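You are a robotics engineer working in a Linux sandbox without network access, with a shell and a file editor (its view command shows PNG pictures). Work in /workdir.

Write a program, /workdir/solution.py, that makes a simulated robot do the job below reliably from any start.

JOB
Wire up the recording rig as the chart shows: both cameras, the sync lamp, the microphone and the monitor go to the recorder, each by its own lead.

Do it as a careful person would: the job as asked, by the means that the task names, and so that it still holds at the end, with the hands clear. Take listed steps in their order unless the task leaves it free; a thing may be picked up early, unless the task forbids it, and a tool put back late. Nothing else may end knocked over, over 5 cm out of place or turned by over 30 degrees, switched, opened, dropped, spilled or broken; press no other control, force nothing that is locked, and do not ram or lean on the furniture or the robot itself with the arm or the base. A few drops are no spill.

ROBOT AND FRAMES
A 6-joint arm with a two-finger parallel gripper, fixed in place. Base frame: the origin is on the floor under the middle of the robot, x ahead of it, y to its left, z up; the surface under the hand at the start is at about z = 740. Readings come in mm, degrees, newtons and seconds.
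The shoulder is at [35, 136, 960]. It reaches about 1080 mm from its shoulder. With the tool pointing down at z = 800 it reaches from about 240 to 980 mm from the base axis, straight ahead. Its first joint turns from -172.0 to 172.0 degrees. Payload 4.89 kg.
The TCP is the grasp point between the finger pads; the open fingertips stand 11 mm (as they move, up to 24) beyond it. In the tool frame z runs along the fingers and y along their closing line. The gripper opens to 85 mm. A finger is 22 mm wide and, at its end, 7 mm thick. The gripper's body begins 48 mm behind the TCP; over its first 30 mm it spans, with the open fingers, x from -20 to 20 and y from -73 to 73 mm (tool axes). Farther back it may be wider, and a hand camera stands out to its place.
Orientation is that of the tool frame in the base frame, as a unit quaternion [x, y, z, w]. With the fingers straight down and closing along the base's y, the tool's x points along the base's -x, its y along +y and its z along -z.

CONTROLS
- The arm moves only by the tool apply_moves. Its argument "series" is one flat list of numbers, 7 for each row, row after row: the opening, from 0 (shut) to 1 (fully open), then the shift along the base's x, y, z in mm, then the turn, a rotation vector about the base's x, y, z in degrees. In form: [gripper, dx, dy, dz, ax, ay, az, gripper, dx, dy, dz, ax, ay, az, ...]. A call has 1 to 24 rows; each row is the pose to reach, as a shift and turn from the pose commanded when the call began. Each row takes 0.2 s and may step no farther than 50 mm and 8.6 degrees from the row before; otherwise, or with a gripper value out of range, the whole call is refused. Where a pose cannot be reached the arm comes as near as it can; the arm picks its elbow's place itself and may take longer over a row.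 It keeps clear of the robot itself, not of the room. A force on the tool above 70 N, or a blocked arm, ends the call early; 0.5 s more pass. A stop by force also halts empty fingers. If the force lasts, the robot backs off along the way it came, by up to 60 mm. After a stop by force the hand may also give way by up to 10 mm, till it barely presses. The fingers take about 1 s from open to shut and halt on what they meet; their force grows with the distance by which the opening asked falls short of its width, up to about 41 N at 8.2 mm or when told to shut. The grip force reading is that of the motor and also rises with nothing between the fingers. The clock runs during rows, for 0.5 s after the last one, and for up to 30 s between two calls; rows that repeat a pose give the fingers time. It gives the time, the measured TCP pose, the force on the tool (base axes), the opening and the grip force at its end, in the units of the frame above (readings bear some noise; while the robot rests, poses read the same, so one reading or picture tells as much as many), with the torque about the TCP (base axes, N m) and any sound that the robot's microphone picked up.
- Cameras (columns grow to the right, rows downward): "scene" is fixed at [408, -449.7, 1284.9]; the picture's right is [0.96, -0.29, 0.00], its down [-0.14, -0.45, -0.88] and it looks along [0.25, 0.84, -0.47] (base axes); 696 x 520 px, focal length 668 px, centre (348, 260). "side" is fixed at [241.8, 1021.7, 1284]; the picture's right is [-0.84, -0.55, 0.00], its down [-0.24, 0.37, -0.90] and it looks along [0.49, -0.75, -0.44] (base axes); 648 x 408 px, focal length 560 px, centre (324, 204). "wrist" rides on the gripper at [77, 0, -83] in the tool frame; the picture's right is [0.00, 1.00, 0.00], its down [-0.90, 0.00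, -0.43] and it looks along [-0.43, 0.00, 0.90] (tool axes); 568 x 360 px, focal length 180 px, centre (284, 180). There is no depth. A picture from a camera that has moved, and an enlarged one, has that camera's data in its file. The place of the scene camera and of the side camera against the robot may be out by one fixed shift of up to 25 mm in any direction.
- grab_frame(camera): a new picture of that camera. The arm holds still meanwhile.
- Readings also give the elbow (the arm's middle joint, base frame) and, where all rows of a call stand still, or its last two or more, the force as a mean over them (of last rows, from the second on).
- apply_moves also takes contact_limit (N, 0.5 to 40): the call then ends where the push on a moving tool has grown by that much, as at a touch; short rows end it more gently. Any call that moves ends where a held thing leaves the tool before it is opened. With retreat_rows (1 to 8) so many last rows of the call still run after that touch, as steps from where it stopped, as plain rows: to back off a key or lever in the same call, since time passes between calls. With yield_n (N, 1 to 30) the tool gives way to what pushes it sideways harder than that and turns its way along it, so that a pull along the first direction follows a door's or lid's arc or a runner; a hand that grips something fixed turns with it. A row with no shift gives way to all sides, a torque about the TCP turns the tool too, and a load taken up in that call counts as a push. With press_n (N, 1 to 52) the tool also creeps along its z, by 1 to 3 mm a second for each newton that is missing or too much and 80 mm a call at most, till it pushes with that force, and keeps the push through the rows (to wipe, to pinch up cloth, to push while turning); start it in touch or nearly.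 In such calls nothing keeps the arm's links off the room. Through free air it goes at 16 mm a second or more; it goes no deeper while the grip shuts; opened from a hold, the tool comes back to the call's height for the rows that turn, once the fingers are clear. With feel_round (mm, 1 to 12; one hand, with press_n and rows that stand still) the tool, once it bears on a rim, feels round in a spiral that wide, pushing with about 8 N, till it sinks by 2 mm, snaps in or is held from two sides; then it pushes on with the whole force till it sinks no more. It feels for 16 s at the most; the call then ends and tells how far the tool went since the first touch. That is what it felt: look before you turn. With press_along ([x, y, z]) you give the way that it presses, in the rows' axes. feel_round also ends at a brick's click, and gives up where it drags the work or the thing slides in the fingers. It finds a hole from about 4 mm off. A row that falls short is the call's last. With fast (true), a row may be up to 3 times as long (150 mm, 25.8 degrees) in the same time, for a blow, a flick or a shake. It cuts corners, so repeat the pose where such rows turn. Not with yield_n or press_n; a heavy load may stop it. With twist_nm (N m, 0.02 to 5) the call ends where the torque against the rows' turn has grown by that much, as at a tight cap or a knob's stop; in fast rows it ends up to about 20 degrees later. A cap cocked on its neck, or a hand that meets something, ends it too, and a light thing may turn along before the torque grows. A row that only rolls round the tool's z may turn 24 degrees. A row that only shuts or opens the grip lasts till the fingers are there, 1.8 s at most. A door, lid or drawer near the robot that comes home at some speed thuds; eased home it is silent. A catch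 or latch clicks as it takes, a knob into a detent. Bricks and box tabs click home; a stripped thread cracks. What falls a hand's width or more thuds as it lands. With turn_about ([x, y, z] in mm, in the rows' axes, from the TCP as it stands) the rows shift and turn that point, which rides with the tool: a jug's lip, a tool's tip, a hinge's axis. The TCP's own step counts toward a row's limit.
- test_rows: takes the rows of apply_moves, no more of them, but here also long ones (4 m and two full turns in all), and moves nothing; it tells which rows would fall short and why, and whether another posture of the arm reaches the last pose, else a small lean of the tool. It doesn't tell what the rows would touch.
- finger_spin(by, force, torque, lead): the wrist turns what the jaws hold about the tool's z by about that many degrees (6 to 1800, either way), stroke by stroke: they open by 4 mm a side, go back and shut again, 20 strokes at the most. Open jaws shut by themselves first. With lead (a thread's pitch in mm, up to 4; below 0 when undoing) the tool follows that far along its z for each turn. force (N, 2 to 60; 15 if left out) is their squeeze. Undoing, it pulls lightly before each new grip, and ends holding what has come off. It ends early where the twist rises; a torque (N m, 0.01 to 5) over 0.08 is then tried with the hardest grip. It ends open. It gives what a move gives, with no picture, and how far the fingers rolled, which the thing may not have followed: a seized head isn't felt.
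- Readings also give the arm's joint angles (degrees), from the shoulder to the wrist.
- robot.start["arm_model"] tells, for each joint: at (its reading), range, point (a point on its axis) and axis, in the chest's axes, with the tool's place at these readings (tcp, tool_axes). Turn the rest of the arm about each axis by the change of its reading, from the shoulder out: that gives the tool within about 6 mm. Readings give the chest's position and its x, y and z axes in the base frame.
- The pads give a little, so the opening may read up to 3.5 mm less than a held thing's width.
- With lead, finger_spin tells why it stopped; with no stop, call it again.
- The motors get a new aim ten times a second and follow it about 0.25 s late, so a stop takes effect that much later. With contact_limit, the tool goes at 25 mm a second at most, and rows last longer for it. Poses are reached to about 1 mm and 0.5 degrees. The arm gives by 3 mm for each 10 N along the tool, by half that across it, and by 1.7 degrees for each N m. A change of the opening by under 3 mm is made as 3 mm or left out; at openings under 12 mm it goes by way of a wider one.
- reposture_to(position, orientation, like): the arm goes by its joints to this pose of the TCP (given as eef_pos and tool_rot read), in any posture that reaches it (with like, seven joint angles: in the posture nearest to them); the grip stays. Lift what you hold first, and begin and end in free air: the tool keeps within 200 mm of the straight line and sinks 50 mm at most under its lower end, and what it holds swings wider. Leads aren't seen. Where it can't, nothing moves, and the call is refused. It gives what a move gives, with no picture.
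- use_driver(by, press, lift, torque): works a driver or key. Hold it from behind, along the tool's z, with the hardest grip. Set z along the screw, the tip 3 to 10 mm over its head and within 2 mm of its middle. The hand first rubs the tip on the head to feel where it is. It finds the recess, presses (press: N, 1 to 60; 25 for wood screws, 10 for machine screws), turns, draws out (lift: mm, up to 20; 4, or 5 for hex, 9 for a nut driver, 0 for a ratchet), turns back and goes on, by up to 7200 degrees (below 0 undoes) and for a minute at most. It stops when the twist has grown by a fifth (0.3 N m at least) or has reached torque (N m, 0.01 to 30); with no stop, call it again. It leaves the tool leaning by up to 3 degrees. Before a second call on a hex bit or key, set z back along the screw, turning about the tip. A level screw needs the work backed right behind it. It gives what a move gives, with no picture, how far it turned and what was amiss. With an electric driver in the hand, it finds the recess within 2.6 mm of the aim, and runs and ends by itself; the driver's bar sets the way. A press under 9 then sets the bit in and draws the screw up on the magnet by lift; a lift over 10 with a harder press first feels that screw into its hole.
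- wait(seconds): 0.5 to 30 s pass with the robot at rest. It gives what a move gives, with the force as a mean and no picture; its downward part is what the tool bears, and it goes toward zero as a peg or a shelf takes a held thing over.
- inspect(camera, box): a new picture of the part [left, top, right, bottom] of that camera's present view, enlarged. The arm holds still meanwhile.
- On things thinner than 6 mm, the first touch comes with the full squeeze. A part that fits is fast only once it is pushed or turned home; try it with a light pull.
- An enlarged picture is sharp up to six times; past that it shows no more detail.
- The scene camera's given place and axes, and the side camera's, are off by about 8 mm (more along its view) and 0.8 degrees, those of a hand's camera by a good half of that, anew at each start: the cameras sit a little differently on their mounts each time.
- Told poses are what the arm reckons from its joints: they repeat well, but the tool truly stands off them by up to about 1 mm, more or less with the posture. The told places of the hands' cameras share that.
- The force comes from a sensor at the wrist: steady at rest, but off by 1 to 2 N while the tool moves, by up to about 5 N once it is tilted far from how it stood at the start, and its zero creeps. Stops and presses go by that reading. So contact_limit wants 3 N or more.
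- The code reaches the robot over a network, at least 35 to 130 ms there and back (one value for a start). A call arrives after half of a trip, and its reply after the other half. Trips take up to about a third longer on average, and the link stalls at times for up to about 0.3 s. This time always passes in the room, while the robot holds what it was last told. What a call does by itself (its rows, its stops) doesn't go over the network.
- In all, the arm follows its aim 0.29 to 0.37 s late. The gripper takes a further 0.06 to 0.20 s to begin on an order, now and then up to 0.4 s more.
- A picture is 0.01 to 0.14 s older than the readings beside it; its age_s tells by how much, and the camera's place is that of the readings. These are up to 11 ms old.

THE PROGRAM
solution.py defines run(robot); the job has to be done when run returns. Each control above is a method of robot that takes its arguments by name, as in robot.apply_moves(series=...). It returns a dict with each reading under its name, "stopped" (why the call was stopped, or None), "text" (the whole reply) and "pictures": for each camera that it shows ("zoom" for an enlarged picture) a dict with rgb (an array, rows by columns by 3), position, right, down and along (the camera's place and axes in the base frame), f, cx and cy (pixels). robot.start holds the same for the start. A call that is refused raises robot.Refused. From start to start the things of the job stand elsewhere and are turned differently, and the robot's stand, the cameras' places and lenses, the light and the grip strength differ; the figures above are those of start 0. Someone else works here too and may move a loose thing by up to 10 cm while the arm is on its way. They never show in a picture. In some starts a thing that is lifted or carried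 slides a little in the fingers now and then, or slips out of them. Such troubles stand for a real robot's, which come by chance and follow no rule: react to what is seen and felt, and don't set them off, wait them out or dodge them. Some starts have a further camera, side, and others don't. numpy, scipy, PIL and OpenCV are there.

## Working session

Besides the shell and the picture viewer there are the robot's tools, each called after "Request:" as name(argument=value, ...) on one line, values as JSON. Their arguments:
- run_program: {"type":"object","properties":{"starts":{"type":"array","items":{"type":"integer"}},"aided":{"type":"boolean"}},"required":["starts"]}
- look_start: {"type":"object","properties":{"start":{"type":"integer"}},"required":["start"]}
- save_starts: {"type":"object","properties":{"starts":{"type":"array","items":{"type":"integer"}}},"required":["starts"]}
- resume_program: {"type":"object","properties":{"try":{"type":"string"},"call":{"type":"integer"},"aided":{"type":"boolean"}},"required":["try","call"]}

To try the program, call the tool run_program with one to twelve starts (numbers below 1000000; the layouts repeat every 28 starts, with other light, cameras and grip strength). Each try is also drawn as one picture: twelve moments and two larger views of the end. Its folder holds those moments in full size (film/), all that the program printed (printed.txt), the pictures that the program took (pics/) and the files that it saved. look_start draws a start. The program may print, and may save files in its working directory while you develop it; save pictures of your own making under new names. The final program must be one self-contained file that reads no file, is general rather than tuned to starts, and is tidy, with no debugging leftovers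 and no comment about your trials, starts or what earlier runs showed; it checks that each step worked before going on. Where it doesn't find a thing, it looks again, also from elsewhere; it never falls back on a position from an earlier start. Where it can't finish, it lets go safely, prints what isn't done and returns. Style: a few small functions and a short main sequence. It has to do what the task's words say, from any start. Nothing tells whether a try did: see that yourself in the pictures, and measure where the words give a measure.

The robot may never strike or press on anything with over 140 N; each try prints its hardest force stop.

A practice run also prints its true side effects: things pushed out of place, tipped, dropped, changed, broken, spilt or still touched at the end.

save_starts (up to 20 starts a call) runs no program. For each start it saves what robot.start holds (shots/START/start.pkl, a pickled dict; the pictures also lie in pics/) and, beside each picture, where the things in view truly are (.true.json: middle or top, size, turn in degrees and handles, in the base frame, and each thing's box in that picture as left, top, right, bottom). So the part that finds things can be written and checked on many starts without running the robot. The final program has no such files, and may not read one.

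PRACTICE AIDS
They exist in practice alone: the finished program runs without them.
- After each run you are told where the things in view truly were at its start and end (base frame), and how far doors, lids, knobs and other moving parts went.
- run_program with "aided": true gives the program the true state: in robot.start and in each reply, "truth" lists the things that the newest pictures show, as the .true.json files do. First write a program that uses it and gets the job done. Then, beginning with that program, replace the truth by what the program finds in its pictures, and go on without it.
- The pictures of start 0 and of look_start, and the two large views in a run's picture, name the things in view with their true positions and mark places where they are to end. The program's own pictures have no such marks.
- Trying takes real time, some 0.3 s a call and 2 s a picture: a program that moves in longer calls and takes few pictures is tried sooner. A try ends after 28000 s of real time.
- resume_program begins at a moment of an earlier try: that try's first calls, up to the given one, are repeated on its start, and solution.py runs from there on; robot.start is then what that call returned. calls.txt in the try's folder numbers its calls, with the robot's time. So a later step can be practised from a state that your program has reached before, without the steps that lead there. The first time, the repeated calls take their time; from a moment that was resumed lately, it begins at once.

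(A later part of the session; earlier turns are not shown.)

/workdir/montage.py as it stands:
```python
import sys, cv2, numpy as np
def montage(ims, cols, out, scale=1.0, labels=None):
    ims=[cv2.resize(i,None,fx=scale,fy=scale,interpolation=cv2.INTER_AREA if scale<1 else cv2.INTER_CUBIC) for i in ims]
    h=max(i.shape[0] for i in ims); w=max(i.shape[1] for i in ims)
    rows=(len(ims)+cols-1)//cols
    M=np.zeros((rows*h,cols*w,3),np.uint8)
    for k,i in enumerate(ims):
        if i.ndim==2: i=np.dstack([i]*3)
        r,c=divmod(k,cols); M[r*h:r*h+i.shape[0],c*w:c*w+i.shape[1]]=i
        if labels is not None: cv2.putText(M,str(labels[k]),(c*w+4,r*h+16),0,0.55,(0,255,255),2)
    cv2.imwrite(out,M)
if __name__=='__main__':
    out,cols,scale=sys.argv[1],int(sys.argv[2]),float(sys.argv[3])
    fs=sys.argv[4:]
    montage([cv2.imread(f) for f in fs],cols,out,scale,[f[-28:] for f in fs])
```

Request:
run_program(starts=[30,31,32,33,34,36,37,39,41,43,47,48])

```text
start 30: the program ran to its end; ended at 1850 s after 875 calls; force stops 0; side effects: none; picture: runs/020_start30/film.png
truly, at the start (base frame, mm): blue lead middle [546.0, 168.0, 743.0]; blue plug middle [598.0, 307.0, 746.0], turned -28.0 degrees; blue plug middle [633.0, 288.0, 746.0], turned -28.0 degrees; orange lead middle [453.0, 498.0, 743.0]; orange plug middle [500.0, 369.0, 746.0], turned -165.0 degrees; orange plug middle [539.0, 379.0, 746.0], turned -165.0 degrees; red lead middle [463.0, 134.0, 743.0]; red plug middle [495.0, 280.0, 746.0], turned -20.0 degrees; red plug middle [532.0, 266.0, 746.0], turned -20.0 degrees; white lead middle [517.0, 616.0, 743.0]; white plug middle [488.0, 472.0, 746.0], turned 176.0 degrees; white plug middle [528.0, 470.0, 746.0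], turned 176.0 degrees; yellow lead middle [658.0, 600.0, 743.0]; yellow plug middle [614.0, 463.0, 746.0], turned 161.0 degrees; yellow plug middle [652.0, 449.0, 746.0], turned 161.0 degrees
truly, at the end (base frame, mm): blue lead middle [559.0, 622.0, 757.0]; blue plug middle [687.0, 755.0, 782.0], turned -89.0 degrees; blue plug middle [687.0, 485.0, 782.0], turned -91.0 degrees; orange lead middle [557.0, 534.0, 755.0]; orange plug middle [685.0, 439.0, 781.0], turned -90.0 degrees; orange plug middle [686.0, 660.0, 782.0], turned -90.0 degrees; red lead middle [548.0, 489.0, 758.0]; red plug middle [688.0, 570.0, 782.0], turned -90.0 degrees; red plug middle [688.0, 393.0, 782.0], turned -90.0 degrees; white lead middle [592.0, 251.0, 776.0]; white plug middle [685.0, 301.0, 782.0], turned -90.0 degrees; white plug middle [685.0, 125.0, 782.0], turned 90.0 degrees; yellow lead middle [567.0, 119.0, 770.0]; yellow plug middle [687.0, 254.0, 782.0], turned -88.0 degrees; yellow plug middle [687.0, -15.0, 782.0], turned 89.0 degrees
All ten plugs are home.

start 31: the program ran to its end; ended at 2150 s after 997 calls; force stops 0; side effects: none; picture: runs/020_start31/film.png
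truly, at the start (base frame, mm): blue lead middle [681.0, 110.0, 744.0]; blue plug middle [645.0, 250.0, 746.0], turned 6.0 degrees; blue plug middle [675.0, 260.0, 746.0], turned 4.0 degrees; orange lead middle [508.0, 627.0, 744.0]; orange plug middle [465.0, 484.0, 747.0], turned 171.0 degrees; orange plug middle [509.0, 482.0, 747.0], turned 175.0 degrees; red lead middle [618.0, 156.0, 743.0]; red plug middle [555.0, 293.0, 746.0], turned 16.0 degrees; red plug middle [595.0, 300.0, 746.0], turned 15.0 degrees; white lead middle [503.0, 519.0, 743.0]; white plug middle [500.0, 378.0, 746.0], turned -177.0 degrees; white plug middle [540.0, 372.0, 746.0], turned -171.0 degrees; yellow lead middle [710.0, 624.0, 743.0]; yellow plug middle [656.0, 491.0, 746.0], turned 156.0 degrees; yellow plug middle [692.0, 475.0, 746.0], turned 156.0 degrees
truly, at the end (base frame, mm): blue lead middle [707.0, 195.0, 777.0]; blue plug middle [616.0, 55.0, 748.0], turned 139.0 degrees; blue plug middle [620.0, 378.0, 752.0], turned 66.0 degrees; orange lead middle [628.0, 481.0, 754.0]; orange plug middle [735.0, 610.0, 783.0], turned -90.0 degrees; orange plug middle [736.0, 389.0, 782.0], turned -89.0 degrees; red lead middle [601.0, 438.0, 755.0]; red plug middle [738.0, 520.0, 782.0], turned -90.0 degrees; red plug middle [737.0, 343.0, 782.0], turned -89.0 degrees; white lead middle [597.0, 164.0, 756.0]; white plug middle [735.0, 76.0, 782.0], turned -92.0 degrees; white plug middle [735.0, 251.0, 781.0], turned -90.0 degrees; yellow lead middle [623.0, 67.0, 776.0]; yellow plug middle [737.0, 205.0, 782.0], turned -89.0 degrees; yellow plug middle [737.0, -65.0, 782.0], turned 90.0 degrees
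blue lead: something lies under the fingers
blue lead: something lies under the fingers
blue lead: something lies under the fingers
blue lead: something lies under the fingers
blue lead: something lies under the fingers
Not plugged in: white camera, CAM 1

start 32: the program ran to its end; ended at 1468 s after 697 calls; force stops 0; side effects: none; picture: runs/020_start32/film.png
truly, at the start (base frame, mm): blue lead middle [584.0, 96.0, 743.0]; blue plug middle [547.0, 240.0, 746.0], turned 7.0 degrees; blue plug middle [586.0, 245.0, 746.0], turned 7.0 degrees; orange lead middle [447.0, 488.0, 743.0]; orange plug middle [429.0, 356.0, 746.0], turned 158.0 degrees; orange plug middle [467.0, 341.0, 746.0], turned 158.0 degrees; red lead middle [513.0, 230.0, 743.0]; red plug middle [563.0, 360.0, 746.0], turned -14.0 degrees; red plug middle [602.0, 351.0, 746.0], turned -14.0 degrees; white lead middle [412.0, 574.0, 743.0]; white plug middle [408.0, 427.0, 746.0], turned -174.0 degrees; white plug middle [448.0, 432.0, 746.0], turned -174.0 degrees; yellow lead middle [613.0, 579.0, 743.0]; yellow plug middle [551.0, 457.0, 746.0], turned 142.0 degrees; yellow plug middle [582.0, 432.0, 746.0], turned 142.0 degrees
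truly, at the end (base frame, mm): blue lead middle [518.0, 614.0, 772.0]; blue plug middle [637.0, 485.0, 782.0], turned 90.0 degrees; blue plug middle [637.0, 755.0, 782.0], turned -90.0 degrees; orange lead middle [556.0, 527.0, 779.0]; orange plug middle [635.0, 660.0, 782.0], turned -90.0 degrees; orange plug middle [636.0, 439.0, 782.0], turned 90.0 degrees; red lead middle [508.0, 496.0, 777.0]; red plug middle [638.0, 393.0, 782.0], turned 89.0 degrees; red plug middle [638.0, 570.0, 782.0], turned -90.0 degrees; white lead middle [498.0, 217.0, 757.0]; white plug middle [635.0, 125.0, 782.0], turned -90.0 degrees; white plug middle [634.0, 301.0, 782.0], turned -91.0 degrees; yellow lead middle [532.0, 125.0, 772.0]; yellow plug middle [637.0, 255.0, 782.0], turned -90.0 degrees; yellow plug middle [637.0, -15.0, 781.0], turned 89.0 degrees
orange lead: something lies under the fingers
All ten plugs are home.

start 33: the program ran to its end; ended at 1359 s after 630 calls; force stops 0; side effects: none; picture: runs/020_start33/film.png
truly, at the start (base frame, mm): blue lead middle [616.0, 76.0, 743.0]; blue plug middle [589.0, 222.0, 746.0], turned 3.0 degrees; blue plug middle [629.0, 224.0, 746.0], turned 3.0 degrees; orange lead middle [531.0, 499.0, 743.0]; orange plug middle [525.0, 353.0, 746.0], turned -175.0 degrees; orange plug middle [565.0, 357.0, 746.0], turned -175.0 degrees; red lead middle [460.0, 54.0, 743.0]; red plug middle [510.0, 194.0, 746.0], turned -27.0 degrees; red plug middle [546.0, 176.0, 746.0], turned -27.0 degrees; white lead middle [459.0, 541.0, 743.0]; white plug middle [449.0, 395.0, 746.0], turned -176.0 degrees; white plug middle [489.0, 398.0, 746.0], turned -176.0 degrees; yellow lead middle [654.0, 474.0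, 743.0]; yellow plug middle [609.0, 337.0, 746.0], turned 160.0 degrees; yellow plug middle [647.0, 323.0, 746.0], turned 160.0 degrees
truly, at the end (base frame, mm): blue lead middle [567.0, 566.0, 767.0]; blue plug middle [687.0, 435.0, 782.0], turned 90.0 degrees; blue plug middle [687.0, 705.0, 782.0], turned -89.0 degrees; orange lead middle [551.0, 501.0, 758.0]; orange plug middle [685.0, 389.0, 783.0], turned -91.0 degrees; orange plug middle [684.0, 610.0, 782.0], turned -90.0 degrees; red lead middle [547.0, 439.0, 762.0]; red plug middle [688.0, 520.0, 782.0], turned -90.0 degrees; red plug middle [688.0, 343.0, 782.0], turned -90.0 degrees; white lead middle [547.0, 166.0, 759.0]; white plug middle [685.0, 75.0, 782.0], turned -90.0 degrees; white plug middle [685.0, 251.0, 782.0], turned -90.0 degrees; yellow lead middle [570.0, 70.0, 771.0]; yellow plug middle [687.0, 205.0, 782.0], turned -90.0 degrees; yellow plug middle [687.0, -65.0, 782.0], turned 90.0 degrees
All ten plugs are home.

start 34: the program ran to its end; ended at 1338 s after 662 calls; force stops 0; side effects: none; picture: runs/020_start34/film.png
truly, at the start (base frame, mm): blue lead middle [662.0, 111.0, 744.0]; blue plug middle [616.0, 246.0, 746.0], turned 22.0 degrees; blue plug middle [653.0, 261.0, 746.0], turned 22.0 degrees; orange lead middle [557.0, 501.0, 743.0]; orange plug middle [557.0, 355.0, 746.0], turned -175.0 degrees; orange plug middle [597.0, 359.0, 746.0], turned -171.0 degrees; red lead middle [612.0, 98.0, 743.0]; red plug middle [523.0, 218.0, 746.0], turned 29.0 degrees; red plug middle [558.0, 237.0, 746.0], turned 29.0 degrees; white lead middle [471.0, 514.0, 743.0]; white plug middle [447.0, 369.0, 746.0], turned 170.0 degrees; white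 plug middle [487.0, 369.0, 746.0], turned -175.0 degrees; yellow lead middle [630.0, 588.0, 743.0]; yellow plug middle [627.0, 440.0, 746.0], turned -173.0 degrees; yellow plug middle [667.0, 444.0, 746.0], turned -173.0 degrees
truly, at the end (base frame, mm): blue lead middle [571.0, 638.0, 764.0]; blue plug middle [687.0, 485.0, 782.0], turned -90.0 degrees; blue plug middle [687.0, 755.0, 782.0], turned -90.0 degrees; orange lead middle [554.0, 542.0, 755.0]; orange plug middle [685.0, 439.0, 782.0], turned -90.0 degrees; orange plug middle [685.0, 660.0, 782.0], turned -90.0 degrees; red lead middle [583.0, 465.0, 770.0]; red plug middle [688.0, 393.0, 782.0], turned 90.0 degrees; red plug middle [687.0, 570.0, 782.0], turned -90.0 degrees; white lead middle [548.0, 207.0, 755.0]; white plug middle [685.0, 125.0, 782.0], turned -91.0 degrees; white plug middle [685.0, 301.0, 782.0], turned -90.0 degrees; yellow lead middle [586.0, 121.0, 779.0]; yellow plug middle [687.0, 255.0, 782.0], turned -91.0 degrees; yellow plug middle [687.0, -15.0, 782.0], turned 89.0 degrees
red lead: something lies under the fingers
All ten plugs are home.

start 36: the program ran to its end; ended at 1542 s after 699 calls; force stops 0; side effects: none; picture: runs/020_start36/film.png
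truly, at the start (base frame, mm): blue lead middle [671.0, 69.0, 743.0]; blue plug middle [677.0, 218.0, 746.0], turned -10.0 degrees; blue plug middle [716.0, 211.0, 746.0], turned -10.0 degrees; orange lead middle [620.0, 447.0, 747.0]; orange plug middle [571.0, 311.0, 746.0], turned 172.0 degrees; orange plug middle [611.0, 305.0, 746.0], turned 172.0 degrees; red lead middle [571.0, -18.0, 743.0]; red plug middle [642.0, 114.0, 746.0], turned -36.0 degrees; red plug middle [674.0, 89.0, 747.0], turned -37.0 degrees; white lead middle [586.0, 529.0, 743.0]; white plug middle [592.0, 383.0, 746.0], turned -170.0 degrees; white plug middle [631.0, 390.0, 746.0], turned -170.0 degrees; yellow lead middle [756.0, 493.0, 743.0]; yellow plug middle [730.0, 347.0, 746.0], turned 178.0 degrees; yellow plug middle [770.0, 346.0, 746.0], turned 178.0 degrees
truly, at the end (base frame, mm): blue lead middle [667.0, 518.0, 767.0]; blue plug middle [787.0, 385.0, 782.0], turned 90.0 degrees; blue plug middle [787.0, 655.0, 782.0], turned -90.0 degrees; orange lead middle [735.0, 430.0, 763.0]; orange plug middle [785.0, 560.0, 782.0], turned -90.0 degrees; orange plug middle [785.0, 339.0, 782.0], turned -90.0 degrees; red lead middle [663.0, 357.0, 764.0]; red plug middle [788.0, 293.0, 782.0], turned -90.0 degrees; red plug middle [788.0, 470.0, 782.0], turned -90.0 degrees; white lead middle [692.0, 114.0, 762.0]; white plug middle [785.0, 201.0, 782.0], turned -90.0 degrees; white plug middle [785.0, 25.0, 782.0], turned 90.0 degrees; yellow lead middle [658.0, 28.0, 763.0]; yellow plug middle [787.0, 155.0, 782.0], turned 90.0 degrees; yellow plug middle [786.0, -115.0, 782.0], turned 90.0 degrees
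All ten plugs are home.

start 37: the program ran to its end; ended at 1432 s after 664 calls; force stops 0; side effects: none; picture: runs/020_start37/film.png
truly, at the start (base frame, mm): blue lead middle [595.0, 185.0, 743.0]; blue plug middle [564.0, 326.0, 746.0], turned 14.0 degrees; blue plug middle [603.0, 335.0, 746.0], turned 14.0 degrees; orange lead middle [380.0, 530.0, 743.0]; orange plug middle [446.0, 399.0, 746.0], turned -145.0 degrees; orange plug middle [479.0, 422.0, 746.0], turned -145.0 degrees; red lead middle [528.0, 314.0, 743.0]; red plug middle [558.0, 426.0, 746.0], turned 22.0 degrees; red plug middle [595.0, 441.0, 746.0], turned 22.0 degrees; white lead middle [487.0, 684.0, 743.0]; white plug middle [447.0, 544.0, 746.0], turned 172.0 degrees; white plug middle [486.0, 538.0, 746.0], turned 172.0 degrees; yellow lead middle [606.0, 698.0, 743.0]; yellow plug middle [580.0, 552.0, 746.0], turned 178.0 degrees; yellow plug middle [620.0, 550.0, 746.0], turned 178.0 degrees
truly, at the end (base frame, mm): blue lead middle [509.0, 677.0, 758.0]; blue plug middle [637.0, 805.0, 782.0], turned -90.0 degrees; blue plug middle [637.0, 535.0, 782.0], turned -90.0 degrees; orange lead middle [503.0, 603.0, 755.0]; orange plug middle [636.0, 489.0, 782.0], turned -91.0 degrees; orange plug middle [636.0, 710.0, 782.0], turned -90.0 degrees; red lead middle [520.0, 586.0, 763.0]; red plug middle [638.0, 620.0, 782.0], turned -90.0 degrees; red plug middle [637.0, 443.0, 782.0], turned -90.0 degrees; white lead middle [498.0, 255.0, 756.0]; white plug middle [635.0, 175.0, 782.0], turned -90.0 degrees; white plug middle [635.0, 351.0, 782.0], turned -90.0 degrees; yellow lead middle [536.0, 170.0, 779.0]; yellow plug middle [638.0, 305.0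, 782.0], turned -90.0 degrees; yellow plug middle [637.0, 35.0, 782.0], turned 90.0 degrees
All ten plugs are home.

start 39: the program ran to its end; ended at 1297 s after 625 calls; force stops 0; side effects: none; picture: runs/020_start39/film.png
truly, at the start (base frame, mm): blue lead middle [626.0, 129.0, 743.0]; blue plug middle [588.0, 263.0, 746.0], turned 24.0 degrees; blue plug middle [624.0, 280.0, 746.0], turned 24.0 degrees; orange lead middle [422.0, 586.0, 743.0]; orange plug middle [425.0, 440.0, 746.0], turned -171.0 degrees; orange plug middle [464.0, 446.0, 746.0], turned -171.0 degrees; red lead middle [423.0, 122.0, 743.0]; red plug middle [459.0, 267.0, 746.0], turned -22.0 degrees; red plug middle [496.0, 252.0, 746.0], turned -22.0 degrees; white lead middle [509.0, 553.0, 743.0]; white plug middle [560.0, 424.0, 746.0], turned -163.0 degrees; white plug middle [598.0, 435.0, 746.0], turned -163.0 degrees; yellow lead middle [595.0, 704.0, 743.0]; yellow plug middle [523.0, 574.0, 746.0], turned 159.0 degrees; yellow plug middle [560.0, 560.0, 746.0], turned 159.0 degrees; wiring chart middle [900.0, 354.0, 903.0], turned -91.0 degrees
truly, at the end (base frame, mm): blue lead middle [510.0, 681.0, 758.0]; blue plug middle [637.0, 805.0, 782.0], turned -89.0 degrees; blue plug middle [636.0, 535.0, 782.0], turned -90.0 degrees; orange lead middle [502.0, 602.0, 757.0]; orange plug middle [635.0, 489.0, 782.0], turned -90.0 degrees; orange plug middle [636.0, 710.0, 782.0], turned -90.0 degrees; red lead middle [498.0, 540.0, 759.0]; red plug middle [638.0, 620.0, 782.0], turned -90.0 degrees; red plug middle [638.0, 443.0, 782.0], turned -90.0 degrees; white lead middle [538.0, 251.0, 757.0]; white plug middle [634.0, 352.0, 782.0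], turned -91.0 degrees; white plug middle [635.0, 175.0, 782.0], turned -90.0 degrees; yellow lead middle [511.0, 158.0, 758.0]; yellow plug middle [636.0, 35.0, 782.0], turned -90.0 degrees; yellow plug middle [637.0, 305.0, 782.0], turned -89.0 degrees
All ten plugs are home.

start 41: the program ran to its end; ended at 2390 s after 1033 calls; force stops 0; side effects: none; picture: runs/020_start41/film.png
truly, at the start (base frame, mm): blue lead middle [538.0, 166.0, 743.0]; blue plug middle [540.0, 314.0, 746.0], turned -8.0 degrees; blue plug middle [580.0, 308.0, 746.0], turned -8.0 degrees; orange lead middle [333.0, 658.0, 727.0]; orange plug middle [364.0, 518.0, 746.0], turned -155.0 degrees; orange plug middle [401.0, 534.0, 746.0], turned -156.0 degrees; red lead middle [428.0, 200.0, 743.0]; red plug middle [424.0, 349.0, 746.0], turned -6.0 degrees; red plug middle [464.0, 344.0, 746.0], turned -6.0 degrees; white lead middle [574.0, 532.0, 743.0]; white plug middle [547.0, 388.0, 746.0], turned 178.0 degrees; white plug middle [587.0, 387.0, 746.0], turned 177.0 degrees; yellow lead middle [574.0, 676.0, 743.0]; yellow plug middle [520.0, 531.0, 746.0], turned 169.0 degrees; yellow plug middle [565.0, 534.0, 746.0], turned 162.0 degrees
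truly, at the end (base frame, mm): blue lead middle [515.0, 617.0, 768.0]; blue plug middle [637.0, 485.0, 782.0], turned 90.0 degrees; blue plug middle [637.0, 755.0, 782.0], turned -90.0 degrees; orange lead middle [501.0, 554.0, 763.0]; orange plug middle [635.0, 660.0, 782.0], turned -89.0 degrees; orange plug middle [635.0, 439.0, 782.0], turned -89.0 degrees; red lead middle [517.0, 449.0, 768.0]; red plug middle [638.0, 393.0, 782.0], turned -90.0 degrees; red plug middle [638.0, 570.0, 782.0], turned -90.0 degrees; white lead middle [532.0, 219.0, 777.0]; white plug middle [635.0, 301.0, 782.0], turned -90.0 degrees; white plug middle [635.0, 125.0, 782.0], turned 90.0 degrees; yellow lead middle [537.0, 111.0, 753.0]; yellow plug middle [637.0, 255.0, 782.0], turned -90.0 degrees; yellow plug middle [637.0, -15.0, 782.0], turned -90.0 degrees
All ten plugs are home.

start 43: the program ran to its end; ended at 1355 s after 658 calls; force stops 0; side effects: none; picture: runs/020_start43/film.png
truly, at the start (base frame, mm): blue lead middle [604.0, 42.0, 743.0]; blue plug middle [585.0, 189.0, 746.0], turned 0.0 degrees; blue plug middle [625.0, 188.0, 746.0], turned 0.0 degrees; orange lead middle [384.0, 537.0, 743.0]; orange plug middle [375.0, 390.0, 746.0], turned -176.0 degrees; orange plug middle [415.0, 393.0, 746.0], turned -176.0 degrees; red lead middle [473.0, 62.0, 743.0]; red plug middle [470.0, 211.0, 746.0], turned -7.0 degrees; red plug middle [510.0, 206.0, 746.0], turned -7.0 degrees; white lead middle [464.0, 690.0, 743.0]; white plug middle [477.0, 544.0, 746.0], turned -167.0 degrees; white plug middle [516.0, 553.0, 746.0], turned -167.0 degrees; yellow lead middle [550.0, 531.0, 743.0]; yellow plug middle [513.0, 386.0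, 746.0], turned 176.0 degrees; yellow plug middle [552.0, 383.0, 746.0], turned 176.0 degrees
truly, at the end (base frame, mm): blue lead middle [510.0, 617.0, 755.0]; blue plug middle [637.0, 755.0, 782.0], turned -90.0 degrees; blue plug middle [637.0, 485.0, 782.0], turned -90.0 degrees; orange lead middle [502.0, 551.0, 756.0]; orange plug middle [635.0, 439.0, 782.0], turned -90.0 degrees; orange plug middle [635.0, 660.0, 781.0], turned -90.0 degrees; red lead middle [532.0, 492.0, 776.0]; red plug middle [638.0, 393.0, 782.0], turned 89.0 degrees; red plug middle [638.0, 570.0, 782.0], turned -90.0 degrees; white lead middle [539.0, 223.0, 765.0]; white plug middle [634.0, 301.0, 782.0], turned -89.0 degrees; white plug middle [635.0, 125.0, 782.0], turned 90.0 degrees; yellow lead middle [509.0, 121.0, 756.0]; yellow plug middle [636.0, -15.0, 782.0], turned -89.0 degrees; yellow plug middle [637.0, 255.0, 782.0], turned -89.0 degrees
blue lead: something lies under the fingers
All ten plugs are home.

start 47: the program ran to its end; ended at 1839 s after 927 calls; force stops 0; side effects: rr orange lead a on the floor; rr orange lead b on the floor; picture: runs/020_start47/film.png
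truly, at the start (base frame, mm): blue lead middle [675.0, 13.0, 743.0]; blue plug middle [630.0, 144.0, 746.0], turned 29.0 degrees; blue plug middle [665.0, 163.0, 746.0], turned 29.0 degrees; orange lead middle [524.0, 439.0, 744.0]; orange plug middle [469.0, 305.0, 746.0], turned 168.0 degrees; orange plug middle [509.0, 297.0, 746.0], turned 168.0 degrees; red lead middle [612.0, 178.0, 743.0]; red plug middle [617.0, 303.0, 746.0], turned 23.0 degrees; red plug middle [654.0, 319.0, 746.0], turned 23.0 degrees; white lead middle [456.0, 530.0, 743.0]; white plug middle [497.0, 389.0, 746.0], turned -156.0 degrees; white plug middle [534.0, 406.0, 746.0], turned -156.0 degrees; yellow lead middle [568.0, 645.0, 743.0]; yellow plug middle [619.0, 506.0, 746.0], turned -152.0 degrees; yellow plug middle [655.0, 524.0, 746.0], turned -152.0 degrees
truly, at the end (base frame, mm): blue lead middle [562.0, 582.0, 757.0]; blue plug middle [687.0, 705.0, 782.0], turned -89.0 degrees; blue plug middle [687.0, 435.0, 782.0], turned -90.0 degrees; orange lead middle [370.0, 268.0, 8.0]; orange plug middle [278.0, 108.0, 7.0], turned -14.0 degrees; orange plug middle [224.0, 373.0, 7.0], turned -109.0 degrees; red lead middle [578.0, 469.0, 759.0]; red plug middle [687.0, 343.0, 782.0], turned -90.0 degrees; red plug middle [687.0, 520.0, 782.0], turned -90.0 degrees; white lead middle [547.0, 161.0, 757.0]; white plug middle [685.0, 75.0, 782.0], turned -90.0 degrees; white plug middle [684.0, 251.0, 782.0], turned -88.0 degrees; yellow lead middle [559.0, 70.0, 757.0]; yellow plug middle [687.0, -65.0, 782.0], turned -90.0 degrees; yellow plug middle [688.0, 205.0, 782.0], turned -90.0 degrees
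orange lead: something lies under the fingers
orange lead: something lies under the fingers
orange lead: the plug is not in the fingers
orange lead: the orange lead is not to be got at
orange lead: the orange lead is not to be got at
orange lead: the orange lead is not to be got at
orange lead: the orange lead is not to be got at
orange lead: the orange lead is not to be got at
orange lead: the orange lead is not to be got at
orange lead: the orange lead is not to be got at
Not plugged in: sync lamp, SYNC

start 48: the program ran to its end; ended at 1320 s after 624 calls; force stops 0; side effects: none; picture: runs/020_start48/film.png
truly, at the start (base frame, mm): blue lead middle [560.0, 93.0, 743.0]; blue plug middle [564.0, 241.0, 746.0], turned -9.0 degrees; blue plug middle [603.0, 235.0, 746.0], turned -9.0 degrees; orange lead middle [412.0, 510.0, 743.0]; orange plug middle [448.0, 369.0, 746.0], turned -161.0 degrees; orange plug middle [486.0, 382.0, 746.0], turned -161.0 degrees; red lead middle [401.0, 105.0, 743.0]; red plug middle [470.0, 238.0, 746.0], turned -35.0 degrees; red plug middle [503.0, 215.0, 746.0], turned -35.0 degrees; white lead middle [463.0, 673.0, 743.0]; white plug middle [440.0, 529.0, 746.0], turned 179.0 degrees; white plug middle [480.0, 528.0, 746.0], turned 179.0 degrees; yellow lead middle [589.0, 532.0, 743.0]; yellow plug middle [541.0, 392.0, 746.0], turned 169.0 degrees; yellow plug middle [580.0, 384.0, 746.0], turned 169.0 degrees
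truly, at the end (base frame, mm): blue lead middle [508.0, 622.0, 758.0]; blue plug middle [637.0, 755.0, 782.0], turned -90.0 degrees; blue plug middle [637.0, 485.0, 782.0], turned -90.0 degrees; orange lead middle [502.0, 548.0, 756.0]; orange plug middle [635.0, 439.0, 782.0], turned -91.0 degrees; orange plug middle [636.0, 660.0, 782.0], turned -90.0 degrees; red lead middle [497.0, 487.0, 759.0]; red plug middle [638.0, 570.0, 782.0], turned -90.0 degrees; red plug middle [638.0, 393.0, 782.0], turned -90.0 degrees; white lead middle [497.0, 217.0, 758.0]; white plug middle [635.0, 125.0, 782.0], turned -91.0 degrees; white plug middle [635.0, 301.0, 782.0], turned -91.0 degrees; yellow lead middle [524.0, 118.0, 773.0]; yellow plug middle [637.0, 255.0, 782.0], turned -90.0 degrees; yellow plug middle [637.0, -15.0, 782.0], turned 89.0 degrees
All ten plugs are home.
```

```bash
cd /workdir; python3 lg.py 020_start31 | cut -c1-250 | grep -v -E "^ seen .* 0.0 "; echo; python3 lg.py 020_start47 | cut -c1-300 | grep -v -E "^ seen .* 0.0 " | head -50
```

```text
rig [751.1 320.5 740] 0.1 slack 49
 free [blue, orange] {b/r: 23, o/w: 88, w/o: 22, w/y: 8}
blue PARK ['white camera', 'CAM 1'] t 59.1 map00
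 look 0.83 [74.8 -47.7 6.5] [93 0 0] | refit 0.7 [75.2 -47.8 6.7] [93 1 -1]
 STOP [677.3 249.3 766.6] [-86.7 30 -180] t: 80.3 | eef_pos:  eef_pos: [677.3, 248.8, 771.8]   force: [0.4, 0.6, 1.5] 
 FAILED something lies under the fingers G [73.7 -71.8 31.8]
 free [blue, orange, yellow] {b/r: 19, o/w: 75, w/o: 23, w/y: 1}
blue PARK ['white camera', 'CAM 1'] t 112.3 map01
 look 0.82 [107 -58.4 6.5] [96 0 0] | refit 0.72 [107.3 -58.5 6.4] [96 1 -1]
 STOP [646.3 238.7 766.4] [-83.8 30 -180] t: 134.0 | eef_pos  eef_pos: [646.3, 238.4, 771.9]   force: [0.3, 0.8, 1.2] 
 FAILED something lies under the fingers G [104.7 -82.3 31.9]
 free [blue, orange, yellow] {b/r: 28, o/w: 77, w/o: 23}
blue PARK ['white camera', 'CAM 1'] t 165.7 map02
 cord at [62.3 -138 5] 100 | draped at [201 -189 0]
 free [blue, orange, red, yellow] {b/r: 41, o/w: 87, r/b: 41, w/b: 2, w/o: 24}
red PARK ['microphone', 'MIC'] t 250.2 map03
 look 0.73 [159.4 -6.3 6.5] [108 0 0] | refit 0.71 [159.7 -6.6 6.5] [108 0 0] | grip 0.2 12.8 43.0 | draped at [265 -500 0]
 free [blue, orange, yellow] {o/w: 82, w/o: 19}
yellow ['black camera', 'CAM 2'] t 357.2 map04
 look 0.83 [99.2 159.7 6.5] [-114 0 0] | refit 0.67 [99.1 159.5 6.8] [-114 0 1] | grip 0.1 16.0 42.8 | draped at [190 -405 0] | held 0.58 [1 0.1 0.1] [0.2 0.3 0.1] 16.0 | push..4.3:14(2) 0.4:9(1)S
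 free [yellow] {o/w: 76, w/o: 21, w/y: 4}
yellow ['black camera'] t 496.1 map05
 look 0.8 [164.9 -389.9 6.5] [-67 0 0] | refit 0.64 [164.6 -389.9 6.4] [-67 -1 1] | grip 0.3 16.0 42.7 | held 0.46 [1.3 0.4 0.5] [0 -3.8 0.1] 16.0 | push 11.0:4(1) 10.0:5(3) 8.7:6(3) 6.8:5(3) 6.7:8(2) 6.6:11(2) 6.2:15(2) 5.3:19(2) 4.9:21(2) 4.4:25(3)
 behind 0 8.0 | push..11.3:11(1) 7.0:6(0)S | ok0.1
 free [blue, orange] {o/w: 72, w/b: 1, w/o: 19}
blue PARK ['white camera', 'CAM 1'] t 610.8 map06
 cord at [8.9 -537.1 5] 176 | draped at [150 -419 0]
 free [blue, orange] {o/w: 84, w/b: 2, w/o: 28}
blue PARK ['white camera', 'CAM 1'] t 695.1 map07
 look 0.74 [196.6 -304 6.5] [-176 0 0] | refit 0.69 [197.7 -303.9 6.9] [-176 2 0] | grip 0.6 16.0 42.8 | draped at [265 -500 0]
 free [orange] {o/w: 71, w/o: 19}
orange PARK ['sync lamp', 'SYNC'] t 805.8 map08
 look 0.83 [287 149.4 6.5] [-99 0 0] | refit 0.72 [286.9 149.4 6.5] [-98 0 0] | grip 2.8 12.8 42.8 | draped at [265 -500 0]
 free [white] {}
white ['monitor', 'SCREEN'] t 914.7 map09
 look 0.81 [206.6 37.8 6.5] [-89 0 0] | refit 0.78 [206.9 37.9 7] [-89 0 0] | grip 0.2 20.0 42.1 | draped at [190 -359 0] | held 0.56 [1.4 1 0.2] [0.7 -1.9 0] 20.0 | push..3.2:15(2) 0.3:9(1)S
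 free [white] {}
white ['monitor'] t 1039.4 map10
 look 0.83 [179.9 -342.9 6.5] [-61 0 0] | refit 0.78 [179.7 -343 6.7] [-61 0 0] | grip 0.6 20.0 43.0 | held 0.65 [1.7 1 0.1] [0.3 0 0] 20.0 | push..2.8:14(2) 0.5:8(1)S
orange ['sync lamp', 'SYNC'] t 1117.6 map11
 look 0.82 [-281.7 -478.2 6.5] [4 0 0] | refit 0.73 [-281.7 -477.6 6.4] [4 0 0] | grip 0.7 12.8 43.0 | draped at [190 0 0] | held 0.6 [0.8 0.4 0.3] [0.8 -2 0] 12.8 | push..2.2:15(1) -1.5:10(1)S
 free [orange] {}
orange ['SYNC'] t 1259.2 map12
 look 0.83 [273.5 -75.1 6.5] [-100 0 0] | refit 0.72 [273.3 -75.2 6.5] [-100 -2 0] | grip 0.4 12.8 42.6 | held 0.56 [1.9 0.2 0.3] [0.5 0.8 0] 12.8 | push..3.2:15(2) 0.5:8(1)S
blue ['white camera', 'CAM 1'] t 1342.2 map13
 look 0.74 [238.4 -494.4 6.5] [174 0 0] | refit 0.69 [239.2 -494.4 7.1] [174 1 0]
 STOP [534.5 -175.7 767.1] [-5.6 30 -180] t: 1364.7 | eef_po  eef_pos: [534.4, -175.5, 778.7]   force: [-1.2, 0.2, 1.8] 
 FAILED something lies under the fingers G [215.8 -496.4 38.7]
blue ['white camera', 'CAM 1'] t 1399.3 map14
 look 0.75 [-283.3 -536.1 6.5] [5 0 0] | refit 0.65 [-282.7 -535.6 5.8] [4 12 -1]
 STOP [1009.4 -217.1 765.7] [-176.5 30 -180] t: 1415.8 | eef  eef_pos: [1009.6, -217.8, 769.7]   force: [-1.5, 0.2, 0.2] 
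 FAILED something lies under the fingers G [-259.4 -537.8 29.7]
blue ['white camera', 'CAM 1'] t 1450.9 map15
 cord at [-196.3 -553.6 5] -162 | draped at [150 -442 0]
 EVENT 1530.3 [819.6, -179.8, 1050.9] heard: thud
 free [blue] {}
blue ['white camera', 'CAM 1'] t 1539.3 map16
 look 0.73 [247.2 -499.2 6.5] [-171 0 0] | refit 0.66 [248.3 -499.1 7] [-171 2 1]
 STOP [525.2 -174.6 767] [8.8 30 180] t: 1563.6 | eef_pos: [  eef_pos: [525.1, -175.4, 779.0]   force: [-1.2, 0.2, 1.5] 
 FAILED something lies under the fingers G [225.1 -496.3 39]
 free [blue] {}
blue ['white camera', 'CAM 1'] t 1598.3 map17
 look 0.59 [110.9 -313.7 6.5] [113 0 0]
 look 0.58 [110.6 -313.5 6.5] [113 0 0]
 cord at [156.6 -492.4 5] 179 | draped at [150 -444 0]
 EVENT 1670.6 [819.6, -179.5, 1050.3] heard: thud
 free [blue] {}
blue ['white camera', 'CAM 1'] t 1679.7 map18
 look 0.29 [149 -292.5 6.5] [16 0 0]
 look 0.48 [122.5 -269.4 6.5] [-180 0 0]
 look 0.29 [152.4 -293.7 6.5] [13 0 0]
 cord at [81.8 -285.8 5] -168 | draped at [175 -361 0]
 free [blue] {}
blue ['white camera', 'CAM 1'] t 1763.9 map19
 look 0.42 [176 -279.5 6.5] [-95 0 0]
 look 0.48 [133.4 -266.7 6.5] [-166 0 0]
 look 0.33 [180.4 -245.8 6.5] [108 0 0]
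 cord at [167.2 -186.6 5] 65 | draped at [161 -164 0]
red ['microphone', 'MIC'] t 1842.9 map20
 look 0.84 [247.8 -362.4 6.5] [-128 0 0] | refit 0.71 [247.9 -362.6 6.6] [-128 -1 -1] | grip 0.1 12.8 42.9 | draped at [200 -53 0] | held 0.51 [4.3 0.2 -1.1] [0.1 -2.1 0] 12.8 | push..1.4:19(2) -2.7:12(0)S
 free [red] {}
red ['MIC'] t 1984.0 map21
 look 0.84 [212.7 23.7 6.5] [-65 0 0] | refit 0.7 [212.8 23.7 6.4] [-65 1 0] | grip 0.2 12.8 43.0 | held 0.55 [3.2 0.2 0.7] [0.8 0 0] 12.8 | push..1.4:20(1) -1.1:22(1)S
TIME real 2312 cpu 114 {'apply_moves': (769, 1999), 'inspect': (228, 188)}

rig [699.9 320.9 740] 0.1 slack 79
 free [blue, orange, red, white, yellow] {o/w: 49, w/b: 1, w/o: 40}
red PARK ['microphone', 'MIC'] t 57.7 map00
 look 0.83 [86.6 -6.2 6.5] [113 0 0] | refit 0.74 [86.8 -6.2 7.3] [113 -1 -4] | grip 0.6 12.9 42.5 | draped at [265 -500 0]
 free [blue, orange, yellow] {o/w: 48, w/o: 23}
blue PARK ['white camera', 'CAM 1'] t 162.8 map01
 look 0.83 [75.4 -165.9 6.5] [119 0 0] | refit 0.77 [75.8 -165.5 6.9] [119 0 0] | grip 0.2 16.0 42.7 | draped at [265 -500 0]
 free [orange, yellow] {o/w: 45, w/o: 29}
yellow ['black camera', 'CAM 2'] t 267.9 map02
 look 0.82 [38.3 193.3 6.5] [-62 0 0] | refit 0.64 [38.7 193.5 6.7] [-62 -1 0] | grip 0.1 16.0 43.5 | draped at [190 -405 0] | held 0.53 [0.1 0.9 0.2] [0.1 0.3 0.1] 16.0 | push..4.9:14(1) 0.8:8(0)S
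 free [yellow] {o/w: 42, w/o: 37}
yellow ['black camera'] t 395.9 map03
 look 0.82 [188.2 -377.2 6.5] [-73 0 0] | refit 0.67 [188.5 -377.2 6.4] [-73 0 0] | grip 0.0 16.0 43.2 | held 0.52 [0.1 0.4 0.6] [-1.6 0 0] 16.0 | push..5.4:12(2) 2.0:8(1)S
 free [orange] {o/w: 46, w/o: 27}
orange PARK ['sync lamp', 'SYNC'] t 474.9 map04
 look 0.83 [210.3 -32 6.5] [-112 0 0] | refit 0.71 [210.6 -31.4 6.9] [-112 0 0] | grip 2.7 12.9 42.8 | draped at [265 -500 0]
 free [white] {}
white ['monitor', 'SCREEN'] t 578.2 map05
 look 0.82 [165.4 71 6.5] [-69 0 0] | refit 0.78 [165.7 70.9 6.7] [-69 0 1] | grip 0.5 20.1 42.7 | draped at [194 -363 0] | held 0.56 [0.2 0.6 0.4] [0.9 0.1 0.1] 20.1 | push..4.4:14(1) 1.2:8(1)S
 free [white] {}
white ['monitor'] t 702.6 map06
 look 0.81 [191.8 -349.6 6.5] [-61 0 0] | refit 0.77 [191.8 -349.7 6.5] [-60 0 0] | grip 0.1 20.1 43.1 | held 0.53 [0.5 0.5 0.6] [-1 0 0] 20.1 | push..3.2:15(3) 0.3:8(1)S
orange ['sync lamp', 'SYNC'] t 779.5 map07
 look 0.81 [-286.1 -478.4 6.5] [8 0 0] | refit 0.72 [-286.3 -478.3 6.3] [8 -1 0]
 STOP [963.6 -160.3 766.3] [-171.8 30 -180] t: 801.5 | eef_p  eef_pos: [963.5, -160.2, 770.9]   force: [0.3, 0.1, -1.4] 
 FAILED something lies under the fingers G [-262.8 -481.5 30.9]
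orange ['sync lamp', 'SYNC'] t 835.9 map08
 look 0.79 [260.8 -496 6.5] [-177 0 0] | refit 0.55 [261.9 -496 6.5] [-177 10 0]
 STOP [462.4 -174.4 766.5] [2.7 30 180] t: 857.4 | eef_pos:   eef_pos: [462.6, -174.8, 779.1]   force: [0.9, -1.6, 2.1] 
 FAILED something lies under the fingers G [238.1 -495.3 39.1]
orange ['sync lamp', 'SYNC'] t 891.6 map09
 cord at [170.4 -490.4 5] -165 | draped at [182 -405 0]
 free [orange] {}
orange ['sync lamp', 'SYNC'] t 962.1 map10
 look 0.79 [146.6 -174.2 6.5] [164 0 0] | refit 0.51 [147 -173.8 6.4] [161 30 -1] | grip 0.4 12.9 42.2 | draped at [190 0 0] | held 0.25 [0 3.1 1.8] [14.4 6.8 0.9] 12.9
 FAILED the plug is not in the fingers None [48.6 290.3 62.1]
 EVENT 1064.0 [549.3, 610.6, 960.0] heard: thud, thud
 free [orange] {}
orange ['sync lamp', 'SYNC'] t 1087.5 map11
 FAILED the orange lead is not to be got at None [-69.9 -499.2 310.4]
 free [orange] {}
orange ['sync lamp', 'SYNC'] t 1120.5 map12
 FAILED the orange lead is not to be got at None [-69.2 -499.1 310]
 free [orange] {}
orange ['sync lamp', 'SYNC'] t 1153.5 map13
 FAILED the orange lead is not to be got at None [-69.7 -500.8 310.2]
 free [orange] {}
orange ['sync lamp', 'SYNC'] t 1186.2 map14
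 FAILED the orange lead is not to be got at None [-69.4 -499.7 311]
 free [orange] {}
```

```bash
cd /workdir && python3 - <<'E'
import cv2
from montage import montage
r='runs/020_start31/'
ks=(0,3,4,6,7,8,13,15,16,17,18,19)
ims=[cv2.imread(r+'map%02d.png'%k)[:,560:] for k in ks]
montage(ims,4,'v1.png',0.55,ks)
r='runs/020_start47/'
ks=(7,9,10,11)
ims=[cv2.imread(r+'map%02d.png'%k) for k in ks]
montage(ims,2,'v2.png',0.55,ks)
E
grep -nE " (9[6-9][0-9]|10[0-7][0-9])\.[0-9] s inspect" runs/020_start47/calls.txt | tr '\n' ';'
```

```text
439:439 962.2 s inspect;441:441 967.5 s inspect;445:445 976.8 s inspect;464:464 1050.5 s inspect;471:471 1065.9 s inspect;473:473 1067.6 s inspect;475:475 1069.4 s inspect;477:477 1072.0 s inspect;479:479 1073.9 s inspect;481:481 1076.1 s inspect;483:483 1078.7 s inspect;
```

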